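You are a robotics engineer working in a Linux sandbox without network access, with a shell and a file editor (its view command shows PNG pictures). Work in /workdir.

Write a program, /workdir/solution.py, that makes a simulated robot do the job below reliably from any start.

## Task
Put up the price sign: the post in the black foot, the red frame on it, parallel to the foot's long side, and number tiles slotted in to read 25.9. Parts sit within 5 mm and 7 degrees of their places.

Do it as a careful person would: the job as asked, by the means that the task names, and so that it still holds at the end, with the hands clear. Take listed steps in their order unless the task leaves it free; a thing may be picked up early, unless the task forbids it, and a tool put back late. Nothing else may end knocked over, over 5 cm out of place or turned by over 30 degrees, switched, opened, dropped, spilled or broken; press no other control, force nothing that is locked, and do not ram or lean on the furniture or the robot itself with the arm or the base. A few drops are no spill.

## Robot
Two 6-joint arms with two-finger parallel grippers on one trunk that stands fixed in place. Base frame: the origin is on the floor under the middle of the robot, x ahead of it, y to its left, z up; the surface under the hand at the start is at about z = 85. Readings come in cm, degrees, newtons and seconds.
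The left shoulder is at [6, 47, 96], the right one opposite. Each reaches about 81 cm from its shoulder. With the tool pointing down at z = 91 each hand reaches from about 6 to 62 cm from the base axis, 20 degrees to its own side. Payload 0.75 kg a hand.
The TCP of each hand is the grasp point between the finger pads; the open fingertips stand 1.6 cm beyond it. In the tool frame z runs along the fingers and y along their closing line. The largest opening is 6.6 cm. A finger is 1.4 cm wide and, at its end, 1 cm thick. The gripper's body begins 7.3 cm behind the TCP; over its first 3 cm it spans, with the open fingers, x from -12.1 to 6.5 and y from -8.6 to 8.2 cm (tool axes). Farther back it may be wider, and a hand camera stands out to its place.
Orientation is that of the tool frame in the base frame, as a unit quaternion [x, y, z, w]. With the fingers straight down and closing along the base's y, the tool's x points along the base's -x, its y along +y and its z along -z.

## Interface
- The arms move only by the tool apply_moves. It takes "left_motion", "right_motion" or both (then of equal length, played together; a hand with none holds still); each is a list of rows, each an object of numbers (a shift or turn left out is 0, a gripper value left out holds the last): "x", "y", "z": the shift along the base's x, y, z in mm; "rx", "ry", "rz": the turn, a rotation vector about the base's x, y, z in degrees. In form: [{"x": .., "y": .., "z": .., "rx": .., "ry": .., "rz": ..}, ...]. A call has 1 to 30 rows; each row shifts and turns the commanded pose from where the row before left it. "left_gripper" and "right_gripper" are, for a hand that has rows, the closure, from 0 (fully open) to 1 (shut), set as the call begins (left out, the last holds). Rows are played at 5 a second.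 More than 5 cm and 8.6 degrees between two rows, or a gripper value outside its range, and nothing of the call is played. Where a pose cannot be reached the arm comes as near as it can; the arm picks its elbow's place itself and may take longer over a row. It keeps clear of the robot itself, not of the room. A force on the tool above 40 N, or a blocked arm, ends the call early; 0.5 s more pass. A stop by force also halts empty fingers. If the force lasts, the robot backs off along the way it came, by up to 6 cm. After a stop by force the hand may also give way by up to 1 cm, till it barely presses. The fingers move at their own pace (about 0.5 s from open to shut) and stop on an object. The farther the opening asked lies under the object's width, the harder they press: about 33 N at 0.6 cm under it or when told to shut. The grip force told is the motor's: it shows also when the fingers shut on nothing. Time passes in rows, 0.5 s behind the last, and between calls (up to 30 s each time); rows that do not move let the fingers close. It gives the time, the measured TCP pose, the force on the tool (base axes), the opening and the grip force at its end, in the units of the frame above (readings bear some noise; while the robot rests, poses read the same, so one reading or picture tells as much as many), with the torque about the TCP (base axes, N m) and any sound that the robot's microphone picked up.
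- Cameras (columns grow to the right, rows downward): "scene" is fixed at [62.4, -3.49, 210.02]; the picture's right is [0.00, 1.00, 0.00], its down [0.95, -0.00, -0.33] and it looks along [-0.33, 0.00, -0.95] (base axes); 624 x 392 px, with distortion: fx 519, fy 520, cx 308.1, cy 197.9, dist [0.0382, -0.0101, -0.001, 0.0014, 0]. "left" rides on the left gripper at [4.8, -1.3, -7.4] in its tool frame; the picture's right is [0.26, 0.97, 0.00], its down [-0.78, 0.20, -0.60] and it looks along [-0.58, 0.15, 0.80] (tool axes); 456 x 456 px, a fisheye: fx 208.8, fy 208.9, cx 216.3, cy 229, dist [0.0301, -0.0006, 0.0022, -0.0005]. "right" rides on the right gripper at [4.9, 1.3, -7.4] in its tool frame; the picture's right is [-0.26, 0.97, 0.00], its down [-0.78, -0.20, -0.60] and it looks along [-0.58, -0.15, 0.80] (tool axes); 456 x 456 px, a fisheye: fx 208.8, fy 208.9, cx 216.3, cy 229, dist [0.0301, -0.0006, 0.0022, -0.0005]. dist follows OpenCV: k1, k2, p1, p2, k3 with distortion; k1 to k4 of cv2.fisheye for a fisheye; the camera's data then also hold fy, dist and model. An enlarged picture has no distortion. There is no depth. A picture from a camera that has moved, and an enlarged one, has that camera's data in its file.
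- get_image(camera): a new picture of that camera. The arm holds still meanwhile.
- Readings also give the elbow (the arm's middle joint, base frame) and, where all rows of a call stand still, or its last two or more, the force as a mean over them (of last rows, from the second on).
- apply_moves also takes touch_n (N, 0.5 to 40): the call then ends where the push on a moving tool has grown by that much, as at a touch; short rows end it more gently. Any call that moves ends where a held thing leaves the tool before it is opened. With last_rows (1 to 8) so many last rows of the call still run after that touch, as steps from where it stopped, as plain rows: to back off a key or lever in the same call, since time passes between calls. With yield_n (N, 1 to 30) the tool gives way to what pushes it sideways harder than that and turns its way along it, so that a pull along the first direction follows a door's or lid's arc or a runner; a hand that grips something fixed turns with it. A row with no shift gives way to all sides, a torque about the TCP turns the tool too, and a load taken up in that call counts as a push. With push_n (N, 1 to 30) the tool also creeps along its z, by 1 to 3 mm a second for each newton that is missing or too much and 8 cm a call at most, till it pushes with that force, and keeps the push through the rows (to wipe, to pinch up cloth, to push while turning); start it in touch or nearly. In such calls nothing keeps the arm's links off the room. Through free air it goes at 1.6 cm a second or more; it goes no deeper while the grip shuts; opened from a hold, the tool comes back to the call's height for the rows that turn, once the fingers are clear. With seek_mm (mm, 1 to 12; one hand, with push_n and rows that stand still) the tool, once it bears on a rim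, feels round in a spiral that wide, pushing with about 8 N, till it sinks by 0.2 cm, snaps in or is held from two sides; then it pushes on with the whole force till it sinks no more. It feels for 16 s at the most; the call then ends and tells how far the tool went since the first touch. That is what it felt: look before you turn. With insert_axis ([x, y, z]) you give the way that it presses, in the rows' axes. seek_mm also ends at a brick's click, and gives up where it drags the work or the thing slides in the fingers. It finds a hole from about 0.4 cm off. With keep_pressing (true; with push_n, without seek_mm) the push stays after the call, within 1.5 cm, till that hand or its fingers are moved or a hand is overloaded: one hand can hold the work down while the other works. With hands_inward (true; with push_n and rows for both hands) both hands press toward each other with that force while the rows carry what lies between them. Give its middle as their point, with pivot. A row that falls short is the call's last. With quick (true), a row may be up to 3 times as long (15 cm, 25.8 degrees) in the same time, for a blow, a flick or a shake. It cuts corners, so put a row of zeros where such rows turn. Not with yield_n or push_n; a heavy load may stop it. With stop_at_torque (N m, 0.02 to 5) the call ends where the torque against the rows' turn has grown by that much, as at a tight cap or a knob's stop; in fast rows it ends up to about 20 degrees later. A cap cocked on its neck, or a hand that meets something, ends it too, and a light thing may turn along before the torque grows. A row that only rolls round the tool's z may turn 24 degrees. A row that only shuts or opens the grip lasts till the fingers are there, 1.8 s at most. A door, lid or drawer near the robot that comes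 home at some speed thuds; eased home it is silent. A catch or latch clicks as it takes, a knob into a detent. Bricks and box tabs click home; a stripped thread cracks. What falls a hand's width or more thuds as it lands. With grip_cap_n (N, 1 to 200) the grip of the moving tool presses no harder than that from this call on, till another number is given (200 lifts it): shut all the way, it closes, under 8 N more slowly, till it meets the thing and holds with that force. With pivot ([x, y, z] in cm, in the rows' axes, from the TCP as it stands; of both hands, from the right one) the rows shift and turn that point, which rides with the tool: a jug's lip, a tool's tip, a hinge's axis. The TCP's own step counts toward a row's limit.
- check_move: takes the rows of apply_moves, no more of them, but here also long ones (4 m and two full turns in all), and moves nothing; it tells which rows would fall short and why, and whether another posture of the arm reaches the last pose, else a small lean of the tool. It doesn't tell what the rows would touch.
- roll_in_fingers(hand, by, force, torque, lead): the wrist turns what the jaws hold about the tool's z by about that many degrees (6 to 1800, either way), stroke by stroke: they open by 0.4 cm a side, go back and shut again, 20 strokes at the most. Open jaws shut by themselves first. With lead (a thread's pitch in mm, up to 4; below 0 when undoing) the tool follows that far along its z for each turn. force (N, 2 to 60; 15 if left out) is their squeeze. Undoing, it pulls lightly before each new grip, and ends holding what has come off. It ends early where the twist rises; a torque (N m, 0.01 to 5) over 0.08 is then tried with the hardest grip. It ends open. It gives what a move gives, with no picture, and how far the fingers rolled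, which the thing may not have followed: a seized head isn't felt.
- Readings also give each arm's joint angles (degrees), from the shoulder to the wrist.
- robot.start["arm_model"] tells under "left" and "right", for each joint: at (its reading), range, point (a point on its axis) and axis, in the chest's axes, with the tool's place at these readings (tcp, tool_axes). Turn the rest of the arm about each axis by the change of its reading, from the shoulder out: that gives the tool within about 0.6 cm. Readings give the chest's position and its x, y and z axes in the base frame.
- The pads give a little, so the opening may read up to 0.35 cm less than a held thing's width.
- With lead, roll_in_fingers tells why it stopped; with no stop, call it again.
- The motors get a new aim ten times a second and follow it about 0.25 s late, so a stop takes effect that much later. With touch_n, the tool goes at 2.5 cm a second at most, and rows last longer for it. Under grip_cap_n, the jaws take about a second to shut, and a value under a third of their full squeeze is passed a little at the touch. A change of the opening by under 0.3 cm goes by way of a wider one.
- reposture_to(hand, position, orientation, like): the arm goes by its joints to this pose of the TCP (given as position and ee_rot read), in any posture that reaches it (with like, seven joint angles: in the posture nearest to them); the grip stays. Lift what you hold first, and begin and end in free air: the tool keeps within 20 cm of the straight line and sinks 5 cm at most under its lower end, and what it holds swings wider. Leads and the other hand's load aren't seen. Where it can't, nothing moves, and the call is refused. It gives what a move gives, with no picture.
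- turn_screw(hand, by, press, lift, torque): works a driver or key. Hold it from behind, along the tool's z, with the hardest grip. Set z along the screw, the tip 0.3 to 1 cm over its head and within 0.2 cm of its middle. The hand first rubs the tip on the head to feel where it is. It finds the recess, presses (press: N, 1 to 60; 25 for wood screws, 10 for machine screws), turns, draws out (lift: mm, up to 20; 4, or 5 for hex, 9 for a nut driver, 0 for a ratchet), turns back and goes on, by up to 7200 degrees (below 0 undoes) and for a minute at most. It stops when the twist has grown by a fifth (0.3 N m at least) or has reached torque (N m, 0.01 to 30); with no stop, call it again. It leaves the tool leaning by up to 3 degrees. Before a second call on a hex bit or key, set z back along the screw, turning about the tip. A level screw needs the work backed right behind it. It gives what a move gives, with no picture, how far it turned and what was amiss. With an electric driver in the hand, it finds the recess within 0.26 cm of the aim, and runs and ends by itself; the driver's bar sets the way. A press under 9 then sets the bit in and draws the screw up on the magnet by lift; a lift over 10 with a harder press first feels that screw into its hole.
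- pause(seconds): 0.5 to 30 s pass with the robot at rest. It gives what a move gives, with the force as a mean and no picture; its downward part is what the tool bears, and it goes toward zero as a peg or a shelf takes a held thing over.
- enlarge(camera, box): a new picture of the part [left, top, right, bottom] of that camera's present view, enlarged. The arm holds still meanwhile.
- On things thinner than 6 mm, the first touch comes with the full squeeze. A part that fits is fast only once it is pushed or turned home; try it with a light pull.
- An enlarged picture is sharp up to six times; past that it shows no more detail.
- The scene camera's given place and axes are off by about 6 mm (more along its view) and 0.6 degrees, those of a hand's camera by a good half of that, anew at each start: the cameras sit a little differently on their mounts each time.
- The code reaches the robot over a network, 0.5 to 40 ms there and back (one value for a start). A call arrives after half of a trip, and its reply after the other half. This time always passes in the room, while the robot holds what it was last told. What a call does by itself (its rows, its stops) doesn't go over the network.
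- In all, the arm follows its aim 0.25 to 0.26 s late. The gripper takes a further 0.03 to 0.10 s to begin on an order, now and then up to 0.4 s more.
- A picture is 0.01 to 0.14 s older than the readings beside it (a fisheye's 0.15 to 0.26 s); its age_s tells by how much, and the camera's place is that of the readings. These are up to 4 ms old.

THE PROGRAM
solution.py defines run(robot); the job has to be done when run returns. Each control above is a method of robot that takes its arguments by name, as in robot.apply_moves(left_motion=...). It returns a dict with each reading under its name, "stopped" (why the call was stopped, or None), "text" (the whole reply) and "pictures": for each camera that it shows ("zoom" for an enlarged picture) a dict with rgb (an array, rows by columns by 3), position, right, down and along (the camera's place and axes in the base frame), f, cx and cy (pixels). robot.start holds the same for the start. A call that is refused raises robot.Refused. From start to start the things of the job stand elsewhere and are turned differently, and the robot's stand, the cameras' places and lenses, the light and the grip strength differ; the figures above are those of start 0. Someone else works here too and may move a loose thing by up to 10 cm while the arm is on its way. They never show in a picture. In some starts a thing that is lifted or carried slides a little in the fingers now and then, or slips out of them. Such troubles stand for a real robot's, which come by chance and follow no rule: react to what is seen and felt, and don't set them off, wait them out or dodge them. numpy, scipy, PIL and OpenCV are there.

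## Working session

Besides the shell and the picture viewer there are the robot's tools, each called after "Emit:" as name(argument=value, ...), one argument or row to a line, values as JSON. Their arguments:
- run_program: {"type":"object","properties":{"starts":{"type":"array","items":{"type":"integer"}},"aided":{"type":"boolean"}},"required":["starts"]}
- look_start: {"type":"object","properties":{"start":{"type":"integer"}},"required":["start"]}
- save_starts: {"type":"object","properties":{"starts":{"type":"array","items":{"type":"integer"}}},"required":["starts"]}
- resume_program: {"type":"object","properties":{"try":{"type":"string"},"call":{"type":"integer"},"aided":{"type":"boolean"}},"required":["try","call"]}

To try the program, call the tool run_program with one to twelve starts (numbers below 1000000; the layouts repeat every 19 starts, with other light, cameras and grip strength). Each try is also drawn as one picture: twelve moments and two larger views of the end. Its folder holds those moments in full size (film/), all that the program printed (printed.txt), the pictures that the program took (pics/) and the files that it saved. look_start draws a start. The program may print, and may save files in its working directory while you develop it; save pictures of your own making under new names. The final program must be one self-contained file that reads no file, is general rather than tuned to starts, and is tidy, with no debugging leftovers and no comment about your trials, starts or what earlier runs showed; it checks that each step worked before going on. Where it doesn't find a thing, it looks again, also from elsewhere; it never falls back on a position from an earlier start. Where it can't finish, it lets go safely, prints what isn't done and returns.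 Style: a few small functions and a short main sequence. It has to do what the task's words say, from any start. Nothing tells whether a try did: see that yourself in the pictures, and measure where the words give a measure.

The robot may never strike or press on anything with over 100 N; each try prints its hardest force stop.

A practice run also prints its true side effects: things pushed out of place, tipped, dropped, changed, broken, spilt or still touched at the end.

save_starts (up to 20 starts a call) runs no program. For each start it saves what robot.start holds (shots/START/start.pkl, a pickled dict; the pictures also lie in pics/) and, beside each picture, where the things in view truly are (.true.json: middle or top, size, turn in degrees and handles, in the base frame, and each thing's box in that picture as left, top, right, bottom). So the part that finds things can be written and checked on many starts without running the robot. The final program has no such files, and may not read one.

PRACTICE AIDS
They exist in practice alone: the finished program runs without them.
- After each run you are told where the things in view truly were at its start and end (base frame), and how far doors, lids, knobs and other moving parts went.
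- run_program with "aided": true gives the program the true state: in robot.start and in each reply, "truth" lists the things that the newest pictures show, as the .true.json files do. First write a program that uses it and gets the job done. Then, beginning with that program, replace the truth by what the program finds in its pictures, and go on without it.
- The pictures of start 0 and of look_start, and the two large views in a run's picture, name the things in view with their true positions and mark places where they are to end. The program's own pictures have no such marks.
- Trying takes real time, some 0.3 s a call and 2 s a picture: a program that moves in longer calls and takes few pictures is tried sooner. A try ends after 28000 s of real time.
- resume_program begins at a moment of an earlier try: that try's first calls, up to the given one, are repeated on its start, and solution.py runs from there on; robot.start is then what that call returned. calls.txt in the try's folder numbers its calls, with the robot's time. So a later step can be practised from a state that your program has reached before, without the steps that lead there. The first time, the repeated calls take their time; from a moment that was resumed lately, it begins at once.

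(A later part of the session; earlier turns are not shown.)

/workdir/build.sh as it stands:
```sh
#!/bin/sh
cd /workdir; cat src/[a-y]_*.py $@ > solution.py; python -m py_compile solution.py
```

View /workdir/tmp/ends.jpg

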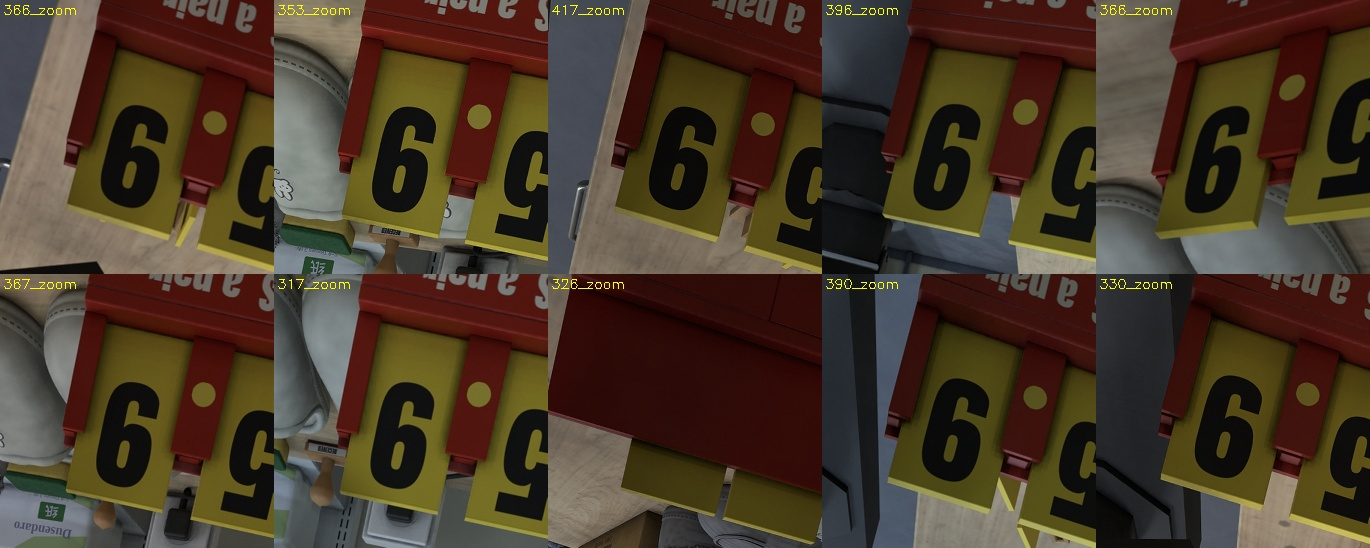

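Emit:
run_program(
  starts=[310,311,312,313,314,315,316,317,318,319,320,321],
)

```text
start 310: the program ran to its end; ended at 626 s after 311 calls; force stops 0; side effects: none; picture: runs/048_start310/film.png
truly, at the start (base frame, cm): sign foot middle [38.5, 7.8, 86.9], turned 69.0 degrees; sign post middle [33.9, -8.9, 91.1], turned -57.0 degrees; price frame middle [36.8, 26.4, 88.8], turned 149.0 degrees; number two tile middle [41.4, -25.4, 88.9], turned -57.0 degrees; number five tile middle [39.3, -12.0, 88.9], turned -57.0 degrees; number nine tile middle [46.1, -22.4, 88.9], turned -57.0 degrees; number eight tile middle [34.6, -15.1, 88.9], turned -57.0 degrees; number one tile middle [38.0, -20.3, 88.9], turned -57.0 degrees; power switch middle [52.7, 30.5, 90.0], turned to 10.0 degrees (shut -10.0, open 10.0); number four tile middle [42.7, -17.2, 88.9], turned -57.0 degrees; tile holder middle [39.2, -17.1, 86.2], turned -57.0 degrees; clear key middle [57.5, 28.0, 89.9], slid to -0.0 (shut 0.0, open 0.3); print key middle [57.5, 33.0, 89.9], slid to -0.0 (shut 0.0, open 0.3); price station middle [66.5, 21.5, 95.7], turned -90.0 degrees; left bench drawer middle [42.2, -11.2, 69.1], slid to 0.0 (shut 0.0, open 38.0); right-foot cream plush mule middle [67.0, -7.6, 88.8], turned -87.0 degrees
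truly, at the end (base frame, cm): sign foot middle [36.0, 5.2, 86.9], turned 69.0 degrees; sign post middle [36.0, 5.2, 91.7], turned -110.0 degrees; price frame middle [36.0, 5.2, 98.6], turned -111.0 degrees; number two tile middle [37.1, 8.2, 101.1], turned -111.0 degrees; number five tile middle [35.6, 4.1, 101.1], turned -110.0 degrees; number nine tile middle [33.8, -0.7, 101.1], turned -110.0 degrees; number one tile middle [37.7, -20.5, 88.9], turned -56.0 degrees; power switch middle [52.7, 30.5, 90.0], turned to 10.0 degrees (shut -10.0, open 10.0); number eight tile middle [34.3, -15.3, 88.9], turned -57.0 degrees
truly, parts that move: power switch turns from -10 (shut) to 10 (open) degrees: 10 at the start, 10 to 10 on the way, 10 at the end; clear key slides from 0 (shut) to 3 (open) mm: -0 at the start, -0 to -0 on the way, -0 at the end; print key slides from 0 (shut) to 3 (open) mm: -0 at the start, -0 to -0 on the way, -0 at the end; left bench drawer slides from 0 (shut) to 380 (open) mm: 0 at the start, 0 to 0 on the way, 0 at the end; printer lid turns from 0 (shut) to 105 (open) degrees: -0 at the start, -0 to -0 on the way, -0 at the end; right bench drawer slides from 0 (shut) to 380 (open) mm: 0 at the start, 0 to 0 on the way, 0 at the end

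start 311: the program ran to its end; ended at 763 s after 378 calls; force stops 0; side effects: none; picture: runs/048_start311/film.png
truly, at the start (base frame, cm): sign foot middle [31.6, 3.8, 86.9], turned -27.0 degrees; sign post middle [39.9, -17.6, 91.1], turned -97.0 degrees; price frame middle [44.6, -1.8, 88.8], turned -102.0 degrees; number two tile middle [34.9, -35.1, 88.9], turned -97.0 degrees; number five tile middle [42.0, -23.5, 88.9], turned -97.0 degrees; number nine tile middle [40.5, -35.8, 88.9], turned -97.0 degrees; number eight tile middle [36.4, -22.8, 88.9], turned -97.0 degrees; number one tile middle [35.7, -29.0, 88.9], turned -97.0 degrees; number four tile middle [41.2, -29.6, 88.9], turned -97.0 degrees; tile holder middle [38.7, -27.3, 86.2], turned -97.0 degrees; power switch middle [52.7, 15.5, 90.0], turned to 10.0 degrees (shut -10.0, open 10.0); clear key middle [57.5, 13.0, 89.9], slid to -0.0 (shut 0.0, open 0.3); print key middle [57.5, 18.0, 89.9], slid to -0.0 (shut 0.0, open 0.3); right-foot cream plush mule middle [67.0, -22.6, 88.8], turned -87.0 degrees; price station middle [66.5, 6.5, 95.7], turned -90.0 degrees; left bench drawer middle [42.2, -26.2, 69.1], slid to 0.0 (shut 0.0, open 38.0)
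truly, at the end (base frame, cm): sign foot middle [31.3, 0.0, 86.9], turned -2.0 degrees; sign post middle [31.4, 0.0, 91.7], turned -92.0 degrees; price frame middle [31.3, 0.0, 98.6], turned 178.0 degrees; number two tile middle [34.6, -0.2, 101.1], turned 178.0 degrees; number five tile middle [30.2, 0.0, 101.1], turned 178.0 degrees; number nine tile middle [25.1, 0.2, 101.1], turned 178.0 degrees; number one tile middle [35.6, -29.0, 88.9], turned -96.0 degrees; number four tile middle [41.1, -29.6, 88.9], turned -96.0 degrees; number eight tile middle [36.3, -22.8, 88.9], turned -97.0 degrees; tile holder middle [38.6, -27.3, 86.2], turned -96.0 degrees
truly, parts that move: power switch turns from -10 (shut) to 10 (open) degrees: 10 at the start, 10 to 10 on the way, 10 at the end; clear key slides from 0 (shut) to 3 (open) mm: -0 at the start, -0 to -0 on the way, -0 at the end; print key slides from 0 (shut) to 3 (open) mm: -0 at the start, -0 to -0 on the way, -0 at the end; left bench drawer slides from 0 (shut) to 380 (open) mm: 0 at the start, 0 to 0 on the way, 0 at the end; printer lid turns from 0 (shut) to 105 (open) degrees: -0 at the start, -0 to -0 on the way, -0 at the end

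start 312: the program ran to its end; ended at 403 s after 198 calls; force stops 0; side effects: none; picture: runs/048_start312/film.png
truly, at the start (base frame, cm): sign foot middle [45.5, 5.8, 86.9], turned 84.0 degrees; sign post middle [40.4, -9.2, 91.1], turned -87.0 degrees; price frame middle [49.4, 21.8, 88.8], turned 168.0 degrees; number two tile middle [38.4, -27.3, 88.9], turned -87.0 degrees; number five tile middle [43.4, -14.6, 88.9], turned -87.0 degrees; number nine tile middle [44.0, -27.0, 88.9], turned -87.0 degrees; number eight tile middle [37.8, -14.9, 88.9], turned -87.0 degrees; power switch middle [62.7, 30.5, 90.0], turned to 10.0 degrees (shut -10.0, open 10.0); clear key middle [67.5, 28.0, 89.9], slid to -0.0 (shut 0.0, open 0.3); right bench drawer middle [52.2, -58.9, 69.1], slid to 0.0 (shut 0.0, open 38.0); print key middle [67.5, 33.0, 89.9], slid to -0.0 (shut 0.0, open 0.3); number one tile middle [38.1, -21.1, 88.9], turned -87.0 degrees; tile holder middle [40.8, -18.9, 86.2], turned -87.0 degrees; number four tile middle [43.7, -20.8, 88.9], turned -87.0 degrees
truly, at the end (base frame, cm): sign foot middle [40.8, 7.4, 86.9], turned 74.0 degrees; sign post middle [40.8, 7.4, 91.7], turned -105.0 degrees; price frame middle [49.4, 21.8, 88.8], turned 168.0 degrees; number two tile middle [38.4, -27.3, 88.9], turned -87.0 degrees; number five tile middle [43.4, -14.6, 88.9], turned -87.0 degrees; number nine tile middle [44.0, -27.0, 88.9], turned -87.0 degrees; number one tile middle [38.1, -21.1, 88.9], turned -87.0 degrees; number four tile middle [43.7, -20.8, 88.9], turned -87.0 degrees
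truly, parts that move: power switch turns from -10 (shut) to 10 (open) degrees: 10 at the start, 10 to 10 on the way, 10 at the end; clear key slides from 0 (shut) to 3 (open) mm: -0 at the start, -0 to -0 on the way, -0 at the end; right bench drawer slides from 0 (shut) to 380 (open) mm: 0 at the start, 0 to 0 on the way, 0 at the end; print key slides from 0 (shut) to 3 (open) mm: -0 at the start, -0 to -0 on the way, -0 at the end; left bench drawer slides from 0 (shut) to 380 (open) mm: 0 at the start, 0 to 0 on the way, 0 at the end; printer lid turns from 0 (shut) to 105 (open) degrees: -0 at the start, -0 to -0 on the way, -0 at the end
Setback: the arms cannot reach the parts
Setback: the arms cannot reach the parts
Setback: the arms cannot reach the parts
Setback: the arms cannot reach the parts
Setback: the arms cannot reach the parts
Setback: the arms cannot reach the parts
Giving up: too many setbacks
Not done: the frame is not in its place
Not done: the tile 2 is not in its place
Not done: the tile 5 is not in its place
Not done: the tile 9 is not in its place

start 313: the program ran to its end; ended at 647 s after 327 calls; force stops 0; side effects: none; picture: runs/048_start313/film.png
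truly, at the start (base frame, cm): sign foot middle [31.6, 8.2, 86.9], turned -79.0 degrees; sign post middle [35.0, -10.7, 91.1], turned -68.0 degrees; price frame middle [44.5, 3.3, 88.8], turned -102.0 degrees; number two tile middle [39.3, -28.4, 88.9], turned -68.0 degrees; number five tile middle [39.8, -14.8, 88.9], turned -68.0 degrees; number nine tile middle [44.4, -26.3, 88.9], turned -68.0 degrees; power switch middle [52.7, 30.5, 90.0], turned to 10.0 degrees (shut -10.0, open 10.0); clear key middle [57.5, 28.0, 89.9], slid to -0.0 (shut 0.0, open 0.3); print key middle [57.5, 33.0, 89.9], slid to -0.0 (shut 0.0, open 0.3); left-foot black cat slipper middle [67.0, -75.3, 89.4], turned -91.0 degrees; right-foot black cat slipper middle [67.0, -63.5, 89.4], turned -88.0 degrees; number eight tile middle [34.6, -16.9, 88.9], turned -68.0 degrees; right-foot pink corduroy mule middle [67.0, -87.3, 89.1], turned -89.0 degrees; delivery tray middle [67.5, -81.5, 88.5], turned -90.0 degrees; price station middle [66.5, 21.5, 95.7], turned -90.0 degrees; number four tile middle [42.1, -20.5, 88.9], turned -68.0 degrees
truly, at the end (base frame, cm): sign foot middle [31.5, 8.3, 86.9], turned -105.0 degrees; sign post middle [31.5, 8.3, 91.7], turned -105.0 degrees; price frame middle [31.5, 8.2, 98.6], turned -106.0 degrees; number two tile middle [32.4, 11.4, 101.1], turned -106.0 degrees; number five tile middle [31.2, 7.1, 101.1], turned -106.0 degrees; number nine tile middle [29.8, 2.3, 101.1], turned -106.0 degrees; number one tile middle [36.7, -22.7, 88.9], turned -68.0 degrees; number eight tile middle [34.4, -17.0, 88.9], turned -68.0 degrees; number four tile middle [41.9, -20.6, 88.9], turned -68.0 degrees; tile holder middle [38.5, -19.8, 86.2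], turned -68.0 degrees; power switch middle [52.7, 30.5, 90.0], turned to 10.0 degrees (shut -10.0, open 10.0)
truly, parts that move: power switch turns from -10 (shut) to 10 (open) degrees: 10 at the start, 10 to 10 on the way, 10 at the end; clear key slides from 0 (shut) to 3 (open) mm: -0 at the start, -0 to -0 on the way, -0 at the end; print key slides from 0 (shut) to 3 (open) mm: -0 at the start, -0 to -0 on the way, -0 at the end; left bench drawer slides from 0 (shut) to 380 (open) mm: 0 at the start, 0 to 0 on the way, 0 at the end; right bench drawer slides from 0 (shut) to 380 (open) mm: 0 at the start, 0 to 0 on the way, 0 at the end

start 314: the program ran to its end; ended at 625 s after 316 calls; force stops 0; side effects: none; picture: runs/048_start314/film.png
truly, at the start (base frame, cm): sign foot middle [37.7, 1.8, 86.9], turned 145.0 degrees; sign post middle [33.2, -13.4, 91.1], turned -85.0 degrees; price frame middle [37.5, 21.2, 88.8], turned 4.0 degrees; number two tile middle [32.0, -31.5, 88.9], turned -85.0 degrees; number five tile middle [36.4, -18.7, 88.9], turned -85.0 degrees; number nine tile middle [37.5, -31.0, 88.9], turned -85.0 degrees; number eight tile middle [30.9, -19.2, 88.9], turned -85.0 degrees; number one tile middle [31.4, -25.4, 88.9], turned -85.0 degrees; number four tile middle [37.0, -24.9, 88.9], turned -85.0 degrees; tile holder middle [34.0, -23.1, 86.2], turned -85.0 degrees; power switch middle [52.7, 25.5, 90.0], turned to 10.0 degrees (shut -10.0, open 10.0); clear key middle [57.5, 23.0, 89.9], slid to -0.0 (shut 0.0, open 0.3); print key middle [57.5, 28.0, 89.9], slid to -0.0 (shut 0.0, open 0.3); price station middle [66.5, 16.5, 95.7], turned -90.0 degrees; left bench drawer middle [42.2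, -16.2, 69.1], slid to 0.0 (shut 0.0, open 38.0); right-foot cream plush mule middle [67.0, -12.6, 88.8], turned -87.0 degrees
truly, at the end (base frame, cm): sign foot middle [37.6, 1.8, 86.9], turned 79.0 degrees; sign post middle [37.6, 1.8, 91.7], turned -101.0 degrees; price frame middle [37.6, 1.7, 98.6], turned -101.0 degrees; number two tile middle [38.2, 4.9, 101.1], turned -101.0 degrees; number five tile middle [37.4, 0.7, 101.1], turned -101.0 degrees; number nine tile middle [36.4, -4.4, 101.1], turned -100.0 degrees; number one tile middle [31.2, -25.4, 88.9], turned -85.0 degrees; number four tile middle [36.7, -24.9, 88.9], turned -85.0 degrees; number eight tile middle [30.6, -19.2, 88.9], turned -85.0 degrees; tile holder middle [33.8, -23.1, 86.2], turned -85.0 degrees
truly, parts that move: power switch turns from -10 (shut) to 10 (open) degrees: 10 at the start, 10 to 10 on the way, 10 at the end; clear key slides from 0 (shut) to 3 (open) mm: -0 at the start, -0 to -0 on the way, -0 at the end; print key slides from 0 (shut) to 3 (open) mm: -0 at the start, -0 to -0 on the way, -0 at the end; left bench drawer slides from 0 (shut) to 380 (open) mm: 0 at the start, 0 to 0 on the way, 0 at the end; printer lid turns from 0 (shut) to 105 (open) degrees: -0 at the start, -0 to -0 on the way, -0 at the end

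start 315: the program ran to its end; ended at 650 s after 337 calls; force stops 0; side effects: none; picture: runs/048_start315/film.png
truly, at the start (base frame, cm): sign foot middle [45.9, -7.1, 86.9], turned 97.0 degrees; sign post middle [51.8, -23.2, 91.1], turned -106.0 degrees; price frame middle [47.0, 13.7, 88.8], turned 149.0 degrees; number two tile middle [44.0, -39.7, 88.9], turned -106.0 degrees; number five tile middle [52.9, -29.4, 88.9], turned -106.0 degrees; number nine tile middle [49.4, -41.3, 88.9], turned -106.0 degrees; power switch middle [62.7, 15.5, 90.0], turned to 10.0 degrees (shut -10.0, open 10.0); number eight tile middle [47.5, -27.8, 88.9], turned -106.0 degrees; clear key middle [67.5, 13.0, 89.9], slid to -0.0 (shut 0.0, open 0.3); right bench drawer middle [52.2, -73.9, 69.1], slid to 0.0 (shut 0.0, open 38.0); print key middle [67.5, 18.0, 89.9], slid to -0.0 (shut 0.0, open 0.3)
truly, at the end (base frame, cm): sign foot middle [45.8, -7.1, 86.9], turned 84.0 degrees; sign post middle [45.8, -7.1, 91.7], turned -96.0 degrees; price frame middle [45.8, -7.2, 98.6], turned -96.0 degrees; number two tile middle [46.1, -3.8, 101.1], turned -96.0 degrees; number five tile middle [45.7, -8.2, 101.1], turned -96.0 degrees; number nine tile middle [45.2, -13.3, 101.1], turned -96.0 degrees; number one tile middle [45.6, -33.7, 88.9], turned -106.0 degrees; number four tile middle [50.9, -35.3, 88.9], turned -106.0 degrees; number eight tile middle [47.3, -27.8, 88.9], turned -107.0 degrees; tile holder middle [48.8, -32.6, 86.2], turned -106.0 degrees
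truly, parts that move: power switch turns from -10 (shut) to 10 (open) degrees: 10 at the start, 10 to 10 on the way, 10 at the end; clear key slides from 0 (shut) to 3 (open) mm: -0 at the start, -0 to -0 on the way, -0 at the end; right bench drawer slides from 0 (shut) to 380 (open) mm: 0 at the start, 0 to 0 on the way, 0 at the end; print key slides from 0 (shut) to 3 (open) mm: -0 at the start, -0 to -0 on the way, -0 at the end; left bench drawer slides from 0 (shut) to 380 (open) mm: 0 at the start, 0 to 0 on the way, 0 at the end; printer lid turns from 0 (shut) to 105 (open) degrees: -0 at the start, -0 to -0 on the way, -0 at the end

start 316: the program ran to its end; ended at 567 s after 296 calls; force stops 0; side effects: none; picture: runs/048_start316/film.png
truly, at the start (base frame, cm): sign foot middle [41.6, -8.3, 86.9], turned -101.0 degrees; sign post middle [54.0, -26.1, 91.1], turned -96.0 degrees; price frame middle [45.9, 6.0, 88.8], turned -179.0 degrees; number two tile middle [49.5, -43.8, 88.9], turned -96.0 degrees; number five tile middle [56.2, -32.0, 88.9], turned -96.0 degrees; number nine tile middle [55.0, -44.3, 88.9], turned -96.0 degrees; number eight tile middle [50.7, -31.4, 88.9], turned -96.0 degrees; number one tile middle [50.1, -37.6, 88.9], turned -96.0 degrees; tile holder middle [53.0, -35.9, 86.2], turned -96.0 degrees; number four tile middle [55.6, -38.2, 88.9], turned -96.0 degrees; power switch middle [62.7, 10.5, 90.0], turned to 10.0 degrees (shut -10.0, open 10.0); left bench drawer middle [52.2, -31.2, 69.1], slid to 0.0 (shut 0.0, open 38.0); clear key middle [67.5, 8.0, 89.9], slid to -0.0 (shut 0.0, open 0.3); print key middle [67.5, 13.0, 89.9], slid to -0.0 (shut 0.0, open 0.3); right-foot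 cream plush mule middle [77.0, -27.6, 88.8], turned -87.0 degrees
truly, at the end (base frame, cm): sign foot middle [41.6, -8.3, 86.9], turned -101.0 degrees; sign post middle [41.6, -8.3, 91.7], turned -11.0 degrees; price frame middle [41.6, -8.3, 98.6], turned -101.0 degrees; number two tile middle [42.2, -5.1, 101.1], turned -101.0 degrees; number five tile middle [41.3, -9.4, 101.1], turned -101.0 degrees; number nine tile middle [40.4, -14.4, 101.1], turned -101.0 degrees; number one tile middle [49.9, -37.6, 88.9], turned -96.0 degrees; number eight tile middle [50.5, -31.4, 88.9], turned -96.0 degrees
truly, parts that move: power switch turns from -10 (shut) to 10 (open) degrees: 10 at the start, 10 to 10 on the way, 10 at the end; left bench drawer slides from 0 (shut) to 380 (open) mm: 0 at the start, 0 to 0 on the way, 0 at the end; clear key slides from 0 (shut) to 3 (open) mm: -0 at the start, -0 to -0 on the way, -0 at the end; print key slides from 0 (shut) to 3 (open) mm: -0 at the start, -0 to -0 on the way, -0 at the end; printer lid turns from 0 (shut) to 105 (open) degrees: -0 at the start, -0 to -0 on the way, -0 at the end; right bench drawer slides from 0 (shut) to 380 (open) mm: 0 at the start, 0 to 0 on the way, 0 at the end
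Setback: the post is not seen in its place

start 317: the program ran to its end; ended at 655 s after 332 calls; force stops 0; side effects: none; picture: runs/048_start317/film.png
truly, at the start (base frame, cm): sign foot middle [38.1, 4.7, 86.9], turned 170.0 degrees; sign post middle [35.8, -6.5, 91.1], turned -78.0 degrees; price frame middle [36.6, 22.1, 88.8], turned -45.0 degrees; number two tile middle [36.9, -24.6, 88.9], turned -78.0 degrees; number five tile middle [39.7, -11.3, 88.9], turned -78.0 degrees; number nine tile middle [42.4, -23.5, 88.9], turned -78.0 degrees; number eight tile middle [34.3, -12.5, 88.9], turned -78.0 degrees; number one tile middle [35.6, -18.6, 88.9], turned -78.0 degrees; number four tile middle [41.1, -17.4, 88.9], turned -78.0 degrees; tile holder middle [37.9, -16.0, 86.2], turned -78.0 degrees; power switch middle [52.7, 30.5, 90.0], turned to 10.0 degrees (shut -10.0, open 10.0); clear key middle [57.5, 28.0, 89.9], slid to -0.0 (shut 0.0, open 0.3); print key middle [57.5, 33.0, 89.9], slid to -0.0 (shut 0.0, open 0.3); left bench drawer middle [42.2, -11.2, 69.1], slid to 0.0 (shut 0.0, open 38.0); right-foot cream plush mule middle [67.0, -7.6, 88.8], turned -87.0 degrees; price station middle [66.5, 21.5, 95.7], turned -90.0 degrees
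truly, at the end (base frame, cm): sign foot middle [31.7, 4.5, 86.9], turned -137.0 degrees; sign post middle [31.7, 4.5, 91.7], turned -47.0 degrees; price frame middle [31.7, 4.5, 98.6], turned -137.0 degrees; number two tile middle [34.1, 6.7, 101.1], turned -137.0 degrees; number five tile middle [30.8, 3.7, 101.1], turned -138.0 degrees; number nine tile middle [27.1, 0.3, 101.1], turned -137.0 degrees; number one tile middle [35.5, -18.6, 88.9], turned -77.0 degrees; power switch middle [52.7, 30.5, 90.0], turned to 10.0 degrees (shut -10.0, open 10.0); number four tile middle [40.9, -17.4, 88.9], turned -77.0 degrees
truly, parts that move: power switch turns from -10 (shut) to 10 (open) degrees: 10 at the start, 10 to 10 on the way, 10 at the end; clear key slides from 0 (shut) to 3 (open) mm: -0 at the start, -0 to -0 on the way, -0 at the end; print key slides from 0 (shut) to 3 (open) mm: -0 at the start, -0 to -0 on the way, -0 at the end; left bench drawer slides from 0 (shut) to 380 (open) mm: 0 at the start, 0 to 0 on the way, 0 at the end; printer lid turns from 0 (shut) to 105 (open) degrees: -0 at the start, -0 to -0 on the way, -0 at the end; right bench drawer slides from 0 (shut) to 380 (open) mm: 0 at the start, 0 to 0 on the way, 0 at the end

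start 318: the program ran to its end; ended at 778 s after 364 calls; force stops 0; side effects: none; picture: runs/048_start318/film.png
truly, at the start (base frame, cm): sign foot middle [49.2, 10.0, 86.9], turned 154.0 degrees; sign post middle [47.4, -5.3, 91.1], turned -105.0 degrees; price frame middle [37.6, 11.6, 88.8], turned 86.0 degrees; number two tile middle [39.9, -21.9, 88.9], turned -105.0 degrees; number five tile middle [48.6, -11.4, 88.9], turned -105.0 degrees; number nine tile middle [45.3, -23.4, 88.9], turned -105.0 degrees; number eight tile middle [43.2, -9.9, 88.9], turned -105.0 degrees; number one tile middle [41.6, -15.9, 88.9], turned -105.0 degrees; right bench drawer middle [52.2, -58.9, 69.1], slid to 0.0 (shut 0.0, open 38.0); tile holder middle [44.8, -14.7, 86.2], turned -105.0 degrees; number four tile middle [47.0, -17.4, 88.9], turned -105.0 degrees
truly, at the end (base frame, cm): sign foot middle [38.9, 4.2, 86.9], turned 70.0 degrees; sign post middle [38.9, 4.2, 91.7], turned -110.0 degrees; price frame middle [38.9, 4.1, 98.6], turned -110.0 degrees; number two tile middle [40.0, 7.2, 101.1], turned -110.0 degrees; number five tile middle [38.5, 3.1, 101.1], turned -110.0 degrees; number nine tile middle [36.7, -1.7, 101.1], turned -110.0 degrees
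truly, parts that move: right bench drawer slides from 0 (shut) to 380 (open) mm: 0 at the start, 0 to 0 on the way, 0 at the end; power switch turns from -10 (shut) to 10 (open) degrees: 10 at the start, 10 to 10 on the way, 10 at the end; clear key slides from 0 (shut) to 3 (open) mm: -0 at the start, -0 to -0 on the way, -0 at the end; print key slides from 0 (shut) to 3 (open) mm: -0 at the start, -0 to -0 on the way, -0 at the end; left bench drawer slides from 0 (shut) to 380 (open) mm: 0 at the start, 0 to 0 on the way, 0 at the end
Setback: the frame has moved

start 319: the program ran to its end; ended at 626 s after 312 calls; force stops 0; side effects: none; picture: runs/048_start319/film.png
truly, at the start (base frame, cm): sign foot middle [43.4, 0.4, 86.9], turned 164.0 degrees; sign post middle [41.4, -12.3, 91.1], turned -82.0 degrees; price frame middle [46.0, 18.9, 88.8], turned -122.0 degrees; number two tile middle [41.1, -30.5, 88.9], turned -82.0 degrees; number five tile middle [44.9, -17.5, 88.9], turned -82.0 degrees; number nine tile middle [46.7, -29.7, 88.9], turned -82.0 degrees; number eight tile middle [39.4, -18.2, 88.9], turned -82.0 degrees; number one tile middle [40.3, -24.4, 88.9], turned -82.0 degrees; tile holder middle [42.7, -22.0, 86.2], turned -82.0 degrees; number four tile middle [45.8, -23.6, 88.9], turned -82.0 degrees; power switch middle [62.7, 25.5, 90.0], turned to 10.0 degrees (shut -10.0, open 10.0); right bench drawer middle [52.2, -63.9, 69.1], slid to 0.0 (shut 0.0, open 38.0)
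truly, at the end (base frame, cm): sign foot middle [43.5, -3.6, 86.9], turned -170.0 degrees; sign post middle [43.6, -3.6, 91.7], turned -170.0 degrees; price frame middle [43.5, -3.6, 98.6], turned -170.0 degrees; number two tile middle [46.7, -3.1, 101.1], turned -170.0 degrees; number five tile middle [42.5, -3.8, 101.1], turned -170.0 degrees; number nine tile middle [37.4, -4.7, 101.1], turned -170.0 degrees; number one tile middle [40.2, -24.4, 88.9], turned -82.0 degrees; number eight tile middle [39.4, -18.3, 88.9], turned -82.0 degrees; number four tile middle [45.8, -23.6, 88.9], turned -82.0 degrees; tile holder middle [42.7, -22.0, 86.2], turned -82.0 degrees
truly, parts that move: power switch turns from -10 (shut) to 10 (open) degrees: 10 at the start, 10 to 10 on the way, 10 at the end; right bench drawer slides from 0 (shut) to 380 (open) mm: 0 at the start, 0 to 0 on the way, 0 at the end; clear key slides from 0 (shut) to 3 (open) mm: -0 at the start, -0 to -0 on the way, -0 at the end; print key slides from 0 (shut) to 3 (open) mm: -0 at the start, -0 to -0 on the way, -0 at the end; left bench drawer slides from 0 (shut) to 380 (open) mm: 0 at the start, 0 to 0 on the way, 0 at the end

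start 320: the program ran to its end; ended at 692 s after 331 calls; force stops 0; side effects: none; picture: runs/048_start320/film.png
truly, at the start (base frame, cm): sign foot middle [49.9, 0.4, 86.9], turned 33.0 degrees; sign post middle [48.8, -17.3, 91.1], turned -98.0 degrees; price frame middle [48.9, 20.1, 88.8], turned 24.0 degrees; number two tile middle [43.4, -34.7, 88.9], turned -98.0 degrees; number five tile middle [50.8, -23.2, 88.9], turned -98.0 degrees; number nine tile middle [49.0, -35.5, 88.9], turned -98.0 degrees; power switch middle [62.7, 20.5, 90.0], turned to 10.0 degrees (shut -10.0, open 10.0); clear key middle [67.5, 18.0, 89.9], slid to -0.0 (shut 0.0, open 0.3); print key middle [67.5, 23.0, 89.9], slid to -0.0 (shut 0.0, open 0.3); right bench drawer middle [52.2, -68.9, 69.1], slid to 0.0 (shut 0.0, open 38.0); number eight tile middle [45.2, -22.4, 88.9], turned -98.0 degrees
truly, at the end (base frame, cm): sign foot middle [45.3, -2.9, 86.9], turned 78.0 degrees; sign post middle [45.3, -2.9, 91.7], turned -12.0 degrees; price frame middle [45.3, -2.9, 98.6], turned -102.0 degrees; number two tile middle [46.0, 0.3, 101.1], turned -102.0 degrees; number five tile middle [45.0, -4.0, 101.1], turned -102.0 degrees; number nine tile middle [43.9, -9.0, 101.1], turned -103.0 degrees; number one tile middle [44.3, -28.6, 88.9], turned -98.0 degrees; number four tile middle [49.9, -29.4, 88.9], turned -98.0 degrees; number eight tile middle [45.2, -22.4, 88.9], turned -98.0 degrees; tile holder middle [47.4, -27.0, 86.2], turned -98.0 degrees
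truly, parts that move: power switch turns from -10 (shut) to 10 (open) degrees: 10 at the start, 10 to 10 on the way, 10 at the end; clear key slides from 0 (shut) to 3 (open) mm: -0 at the start, -0 to -0 on the way, -0 at the end; print key slides from 0 (shut) to 3 (open) mm: -0 at the start, -0 to -0 on the way, -0 at the end; right bench drawer slides from 0 (shut) to 380 (open) mm: 0 at the start, 0 to 0 on the way, 0 at the end; left bench drawer slides from 0 (shut) to 380 (open) mm: 0 at the start, 0 to 0 on the way, 0 at the end; printer lid turns from 0 (shut) to 105 (open) degrees: -0 at the start, -0 to -0 on the way, -0 at the end

start 321: the program ran to its end; ended at 701 s after 353 calls; force stops 0; side effects: none; picture: runs/048_start321/film.png
truly, at the start (base frame, cm): sign foot middle [37.8, 0.6, 86.9], turned -6.0 degrees; sign post middle [44.9, -12.6, 91.1], turned -103.0 degrees; price frame middle [37.1, 14.8, 88.8], turned -177.0 degrees; number two tile middle [38.2, -29.5, 88.9], turned -103.0 degrees; number five tile middle [46.4, -18.7, 88.9], turned -103.0 degrees; number nine tile middle [43.6, -30.8, 88.9], turned -103.0 degrees; number eight tile middle [40.9, -17.5, 88.9], turned -103.0 degrees; number one tile middle [39.5, -23.5, 88.9], turned -103.0 degrees; number four tile middle [45.0, -24.7, 88.9], turned -103.0 degrees; tile holder middle [42.7, -22.2, 86.2], turned -103.0 degrees; power switch middle [52.7, 25.5, 90.0], turned to 10.0 degrees (shut -10.0, open 10.0); clear key middle [57.5, 23.0, 89.9], slid to -0.0 (shut 0.0, open 0.3); print key middle [57.5, 28.0, 89.9], slid to -0.0 (shut 0.0, open 0.3); right-foot cream plush mule middle [67.0, -12.6, 88.8], turned -87.0 degrees; left bench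 drawer middle [42.2, -16.2, 69.1], slid to 0.0 (shut 0.0, open 38.0); price station middle [66.5, 16.5, 95.7], turned -90.0 degrees
truly, at the end (base frame, cm): sign foot middle [38.0, -1.5, 86.9], turned 6.0 degrees; sign post middle [38.0, -1.5, 91.7], turned -84.0 degrees; price frame middle [38.0, -1.5, 98.6], turned -174.0 degrees; number two tile middle [41.3, -1.2, 101.1], turned -174.0 degrees; number five tile middle [36.9, -1.6, 101.1], turned -174.0 degrees; number nine tile middle [31.8, -2.2, 101.1], turned -173.0 degrees; number one tile middle [39.2, -23.4, 88.9], turned -103.0 degrees; number four tile middle [44.7, -24.7, 88.9], turned -103.0 degrees; tile holder middle [42.4, -22.1, 86.2], turned -104.0 degrees
truly, parts that move: power switch turns from -10 (shut) to 10 (open) degrees: 10 at the start, 10 to 10 on the way, 10 at the end; clear key slides from 0 (shut) to 3 (open) mm: -0 at the start, -0 to -0 on the way, -0 at the end; print key slides from 0 (shut) to 3 (open) mm: -0 at the start, -0 to -0 on the way, -0 at the end; left bench drawer slides from 0 (shut) to 380 (open) mm: 0 at the start, 0 to 0 on the way, 0 at the end; printer lid turns from 0 (shut) to 105 (open) degrees: -0 at the start, -0 to -0 on the way, -0 at the end
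```

View /workdir/runs/048_start312/film.png

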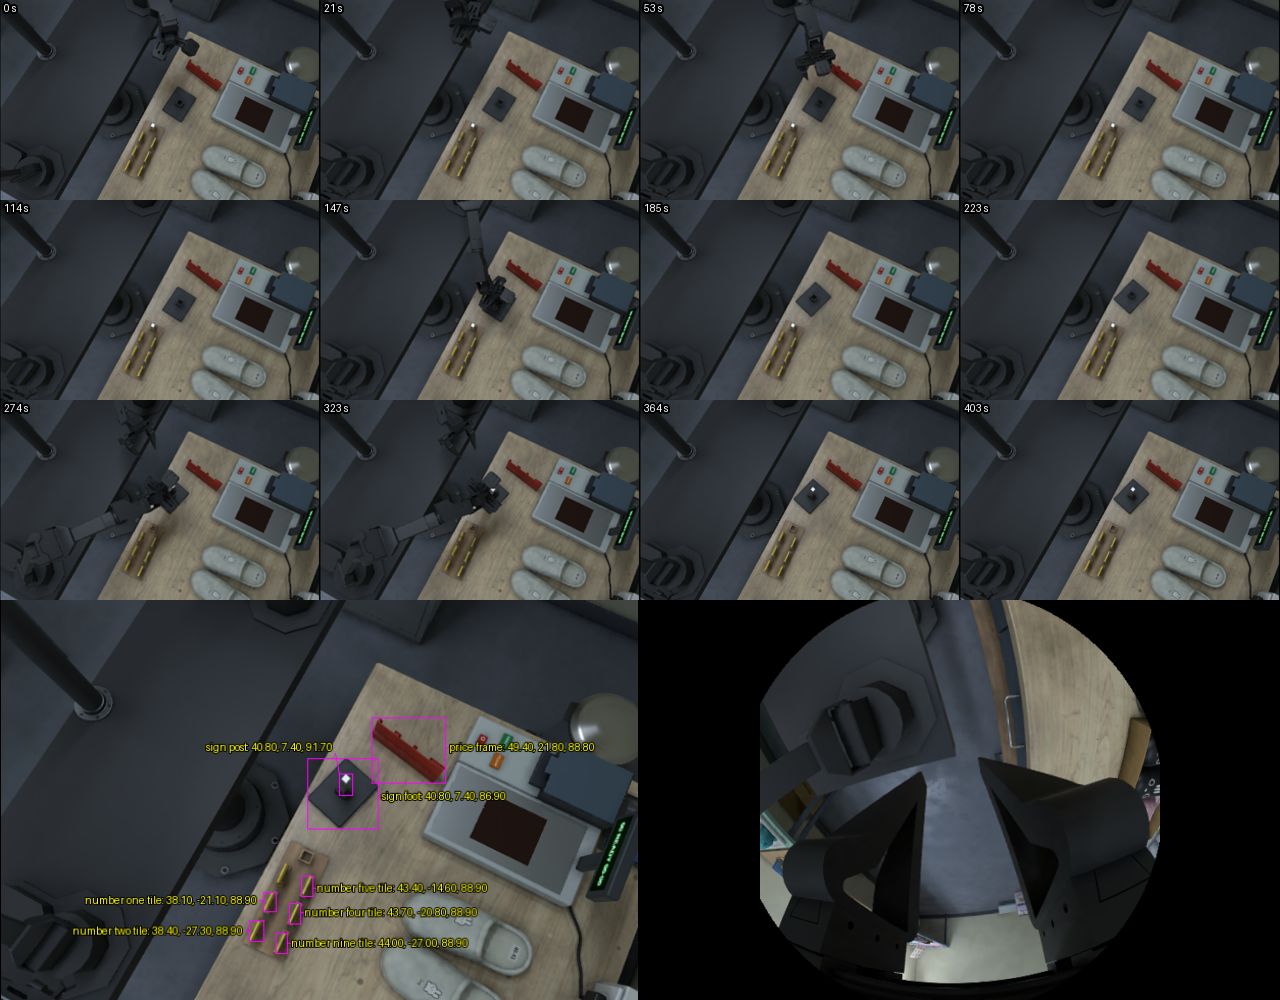

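```bash
cd /workdir && cat t52.py; cat t48.py; cat devlib.py | head -80; cat par.sh; sed -i 's/^DROP = .*/DROP = None/' hooks.py; ./build.sh hooks.py
```

```text
from replay import *
from replay import _loads,_plan
import time
def desc(moves): return [(p.name,(pl-p.world)[:2,3].round().astype(int).tolist(),round(wrap(yaw_of(pl)-yaw_of(p.world)))) for p,pl in moves]
for f in sys.argv[2:][int(sys.argv[1])::2]:
    b=_loads(open(f,'rb').read(),None); t=time.time()
    m=_plan(b); print(f,b.facing,desc(m),'%.2f'%rehearse(b,m,1.6),'%.0fs'%(time.time()-t),flush=True)
from t6 import *
def desc(moves): return [(p.name,(pl-p.world)[:2,3].round().astype(int).tolist(),round(wrap(yaw_of(pl)-yaw_of(p.world)))) for p,pl in moves]
for i in range(int(sys.argv[1]),19,2):
  for rep in range(3):
    b=fake_bench(i); rnd=np.random.default_rng(i+100*rep); log=[]; t=time.time()
    for p in (b.foot,b.frame,b.holder): p.pose=shift(*rnd.normal(size=2)*0.5)@p.pose
    b.bare[0][0]+=rnd.uniform(0,1.3)
    try:
        for _ in range(6):
            moves=plan_sign(b)
            if not moves: break
            log+=desc(moves[:1]); p,pl=moves[0]; p.pose=pl@shift(*rnd.normal(size=2)*0.4)@turn(z=rnd.normal()*2)
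        res='ok' if not moves else 'LOOP'
    except Trouble: res='FAIL'
    if len(log)>1 or res!='ok': print(i,res,'%.0fs'%(time.time()-t),log,flush=True)
import json,glob,pickle,sys,time,os
exec(''.join(open(f).read() for f in sorted(glob.glob('/workdir/src/[a-y]_*.py'))))
np.set_printoptions(precision=2,suppress=True,linewidth=170)
from mont import mont
def loadpic(path):
    d=json.load(open(path+'.json')); d['rgb']=cv2.imread(path+'.png')[...,::-1].copy(); return d
def truth(i):
    t={x['name']:x for x in json.load(open(f'/workdir/shots/{i}/pics/000_scene.true.json'))['things']}
    return {n:shift(*x['centre'][:2],x['foot_top_z'][0])@turn(z=x['yaw']) for n,x in t.items() if 'yaw' in x and 'foot_top_z' in x}
def overlay(pic,bodies,hiding=(),scale=2,gamma=0.6):
    im=(255*(pic.rgb[...,::-1]/255.)**gamma).astype(np.uint8)
    im=cv2.resize(im,None,fx=scale,fy=scale,interpolation=cv2.INTER_CUBIC)
    e=Edges(pic,list(bodies),hiding)
    found,st=nearest_peaks(e.evidence(0.6),np.zeros(len(e.owner)),3.0)
    for p,f,s in zip(e.start,found,st):
        c=(0,255,0) if abs(f)<2.5 and s>0.2 else (255,0,255)
        cv2.circle(im,tuple(np.rint(((p+0.5)*scale-0.5)*16).astype(int)),14,c,-1,cv2.LINE_AA,4)
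    return im
SHOTS=[*range(19),19,20,33,35,38,57,1000,1001]
#!/bin/sh
s=$1; shift
OMP_NUM_THREADS=1 python $s 0 "$@" & OMP_NUM_THREADS=1 python $s 1 "$@"; wait
```

Emit:
run_program(
  starts=[312],
  aided=true,
)

```text
start 312: the program ran to its end; ended at 675 s after 301 calls; force stops 0; side effects: sign frame on the floor; picture: runs/049_start312/film.png
truly, at the start (base frame, cm): sign foot middle [45.5, 5.8, 86.9], turned 84.0 degrees; sign post middle [40.4, -9.2, 91.1], turned -87.0 degrees; price frame middle [49.4, 21.8, 88.8], turned 168.0 degrees; number two tile middle [38.4, -27.3, 88.9], turned -87.0 degrees; number five tile middle [43.4, -14.6, 88.9], turned -87.0 degrees; number nine tile middle [44.0, -27.0, 88.9], turned -87.0 degrees; number eight tile middle [37.8, -14.9, 88.9], turned -87.0 degrees; power switch middle [62.7, 30.5, 90.0], turned to 10.0 degrees (shut -10.0, open 10.0); clear key middle [67.5, 28.0, 89.9], slid to -0.0 (shut 0.0, open 0.3); right bench drawer middle [52.2, -58.9, 69.1], slid to 0.0 (shut 0.0, open 38.0); print key middle [67.5, 33.0, 89.9], slid to -0.0 (shut 0.0, open 0.3); number one tile middle [38.1, -21.1, 88.9], turned -87.0 degrees; tile holder middle [40.8, -18.9, 86.2], turned -87.0 degrees; number four tile middle [43.7, -20.8, 88.9], turned -87.0 degrees
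truly, at the end (base frame, cm): sign foot middle [40.8, 7.3, 86.9], turned 74.0 degrees; sign post middle [40.8, 7.3, 91.7], turned -106.0 degrees; price frame middle [30.0, 33.6, 1.2], turned 111.0 degrees; number two tile middle [38.4, -27.3, 88.9], turned -87.0 degrees; number five tile middle [43.4, -14.6, 88.9], turned -87.0 degrees; number nine tile middle [44.0, -27.0, 88.9], turned -87.0 degrees; number one tile middle [38.1, -21.1, 88.9], turned -87.0 degrees; number four tile middle [43.7, -20.8, 88.9], turned -87.0 degrees
truly, parts that move: power switch turns from -10 (shut) to 10 (open) degrees: 10 at the start, 10 to 10 on the way, 10 at the end; clear key slides from 0 (shut) to 3 (open) mm: -0 at the start, -0 to -0 on the way, -0 at the end; right bench drawer slides from 0 (shut) to 380 (open) mm: 0 at the start, 0 to 0 on the way, 0 at the end; print key slides from 0 (shut) to 3 (open) mm: -0 at the start, -0 to -0 on the way, -0 at the end; left bench drawer slides from 0 (shut) to 380 (open) mm: 0 at the start, 0 to 0 on the way, 0 at the end; printer lid turns from 0 (shut) to 105 (open) degrees: -0 at the start, -0 to -0 on the way, -0 at the end
Setback: the arms cannot reach the parts
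Setback: the left arm stopped: stopped in row 11 (left hand): the held thing left the tool; the commanded pose is now the measured one
Setback: the frame is not found
Setback: the frame is not found
Setback: the frame is not found
Setback: the frame is not found
Giving up: too many setbacks
Not done: the frame is not in its place
Not done: the tile 2 is not in its place
Not done: the tile 5 is not in its place
Not done: the tile 9 is not in its place
```

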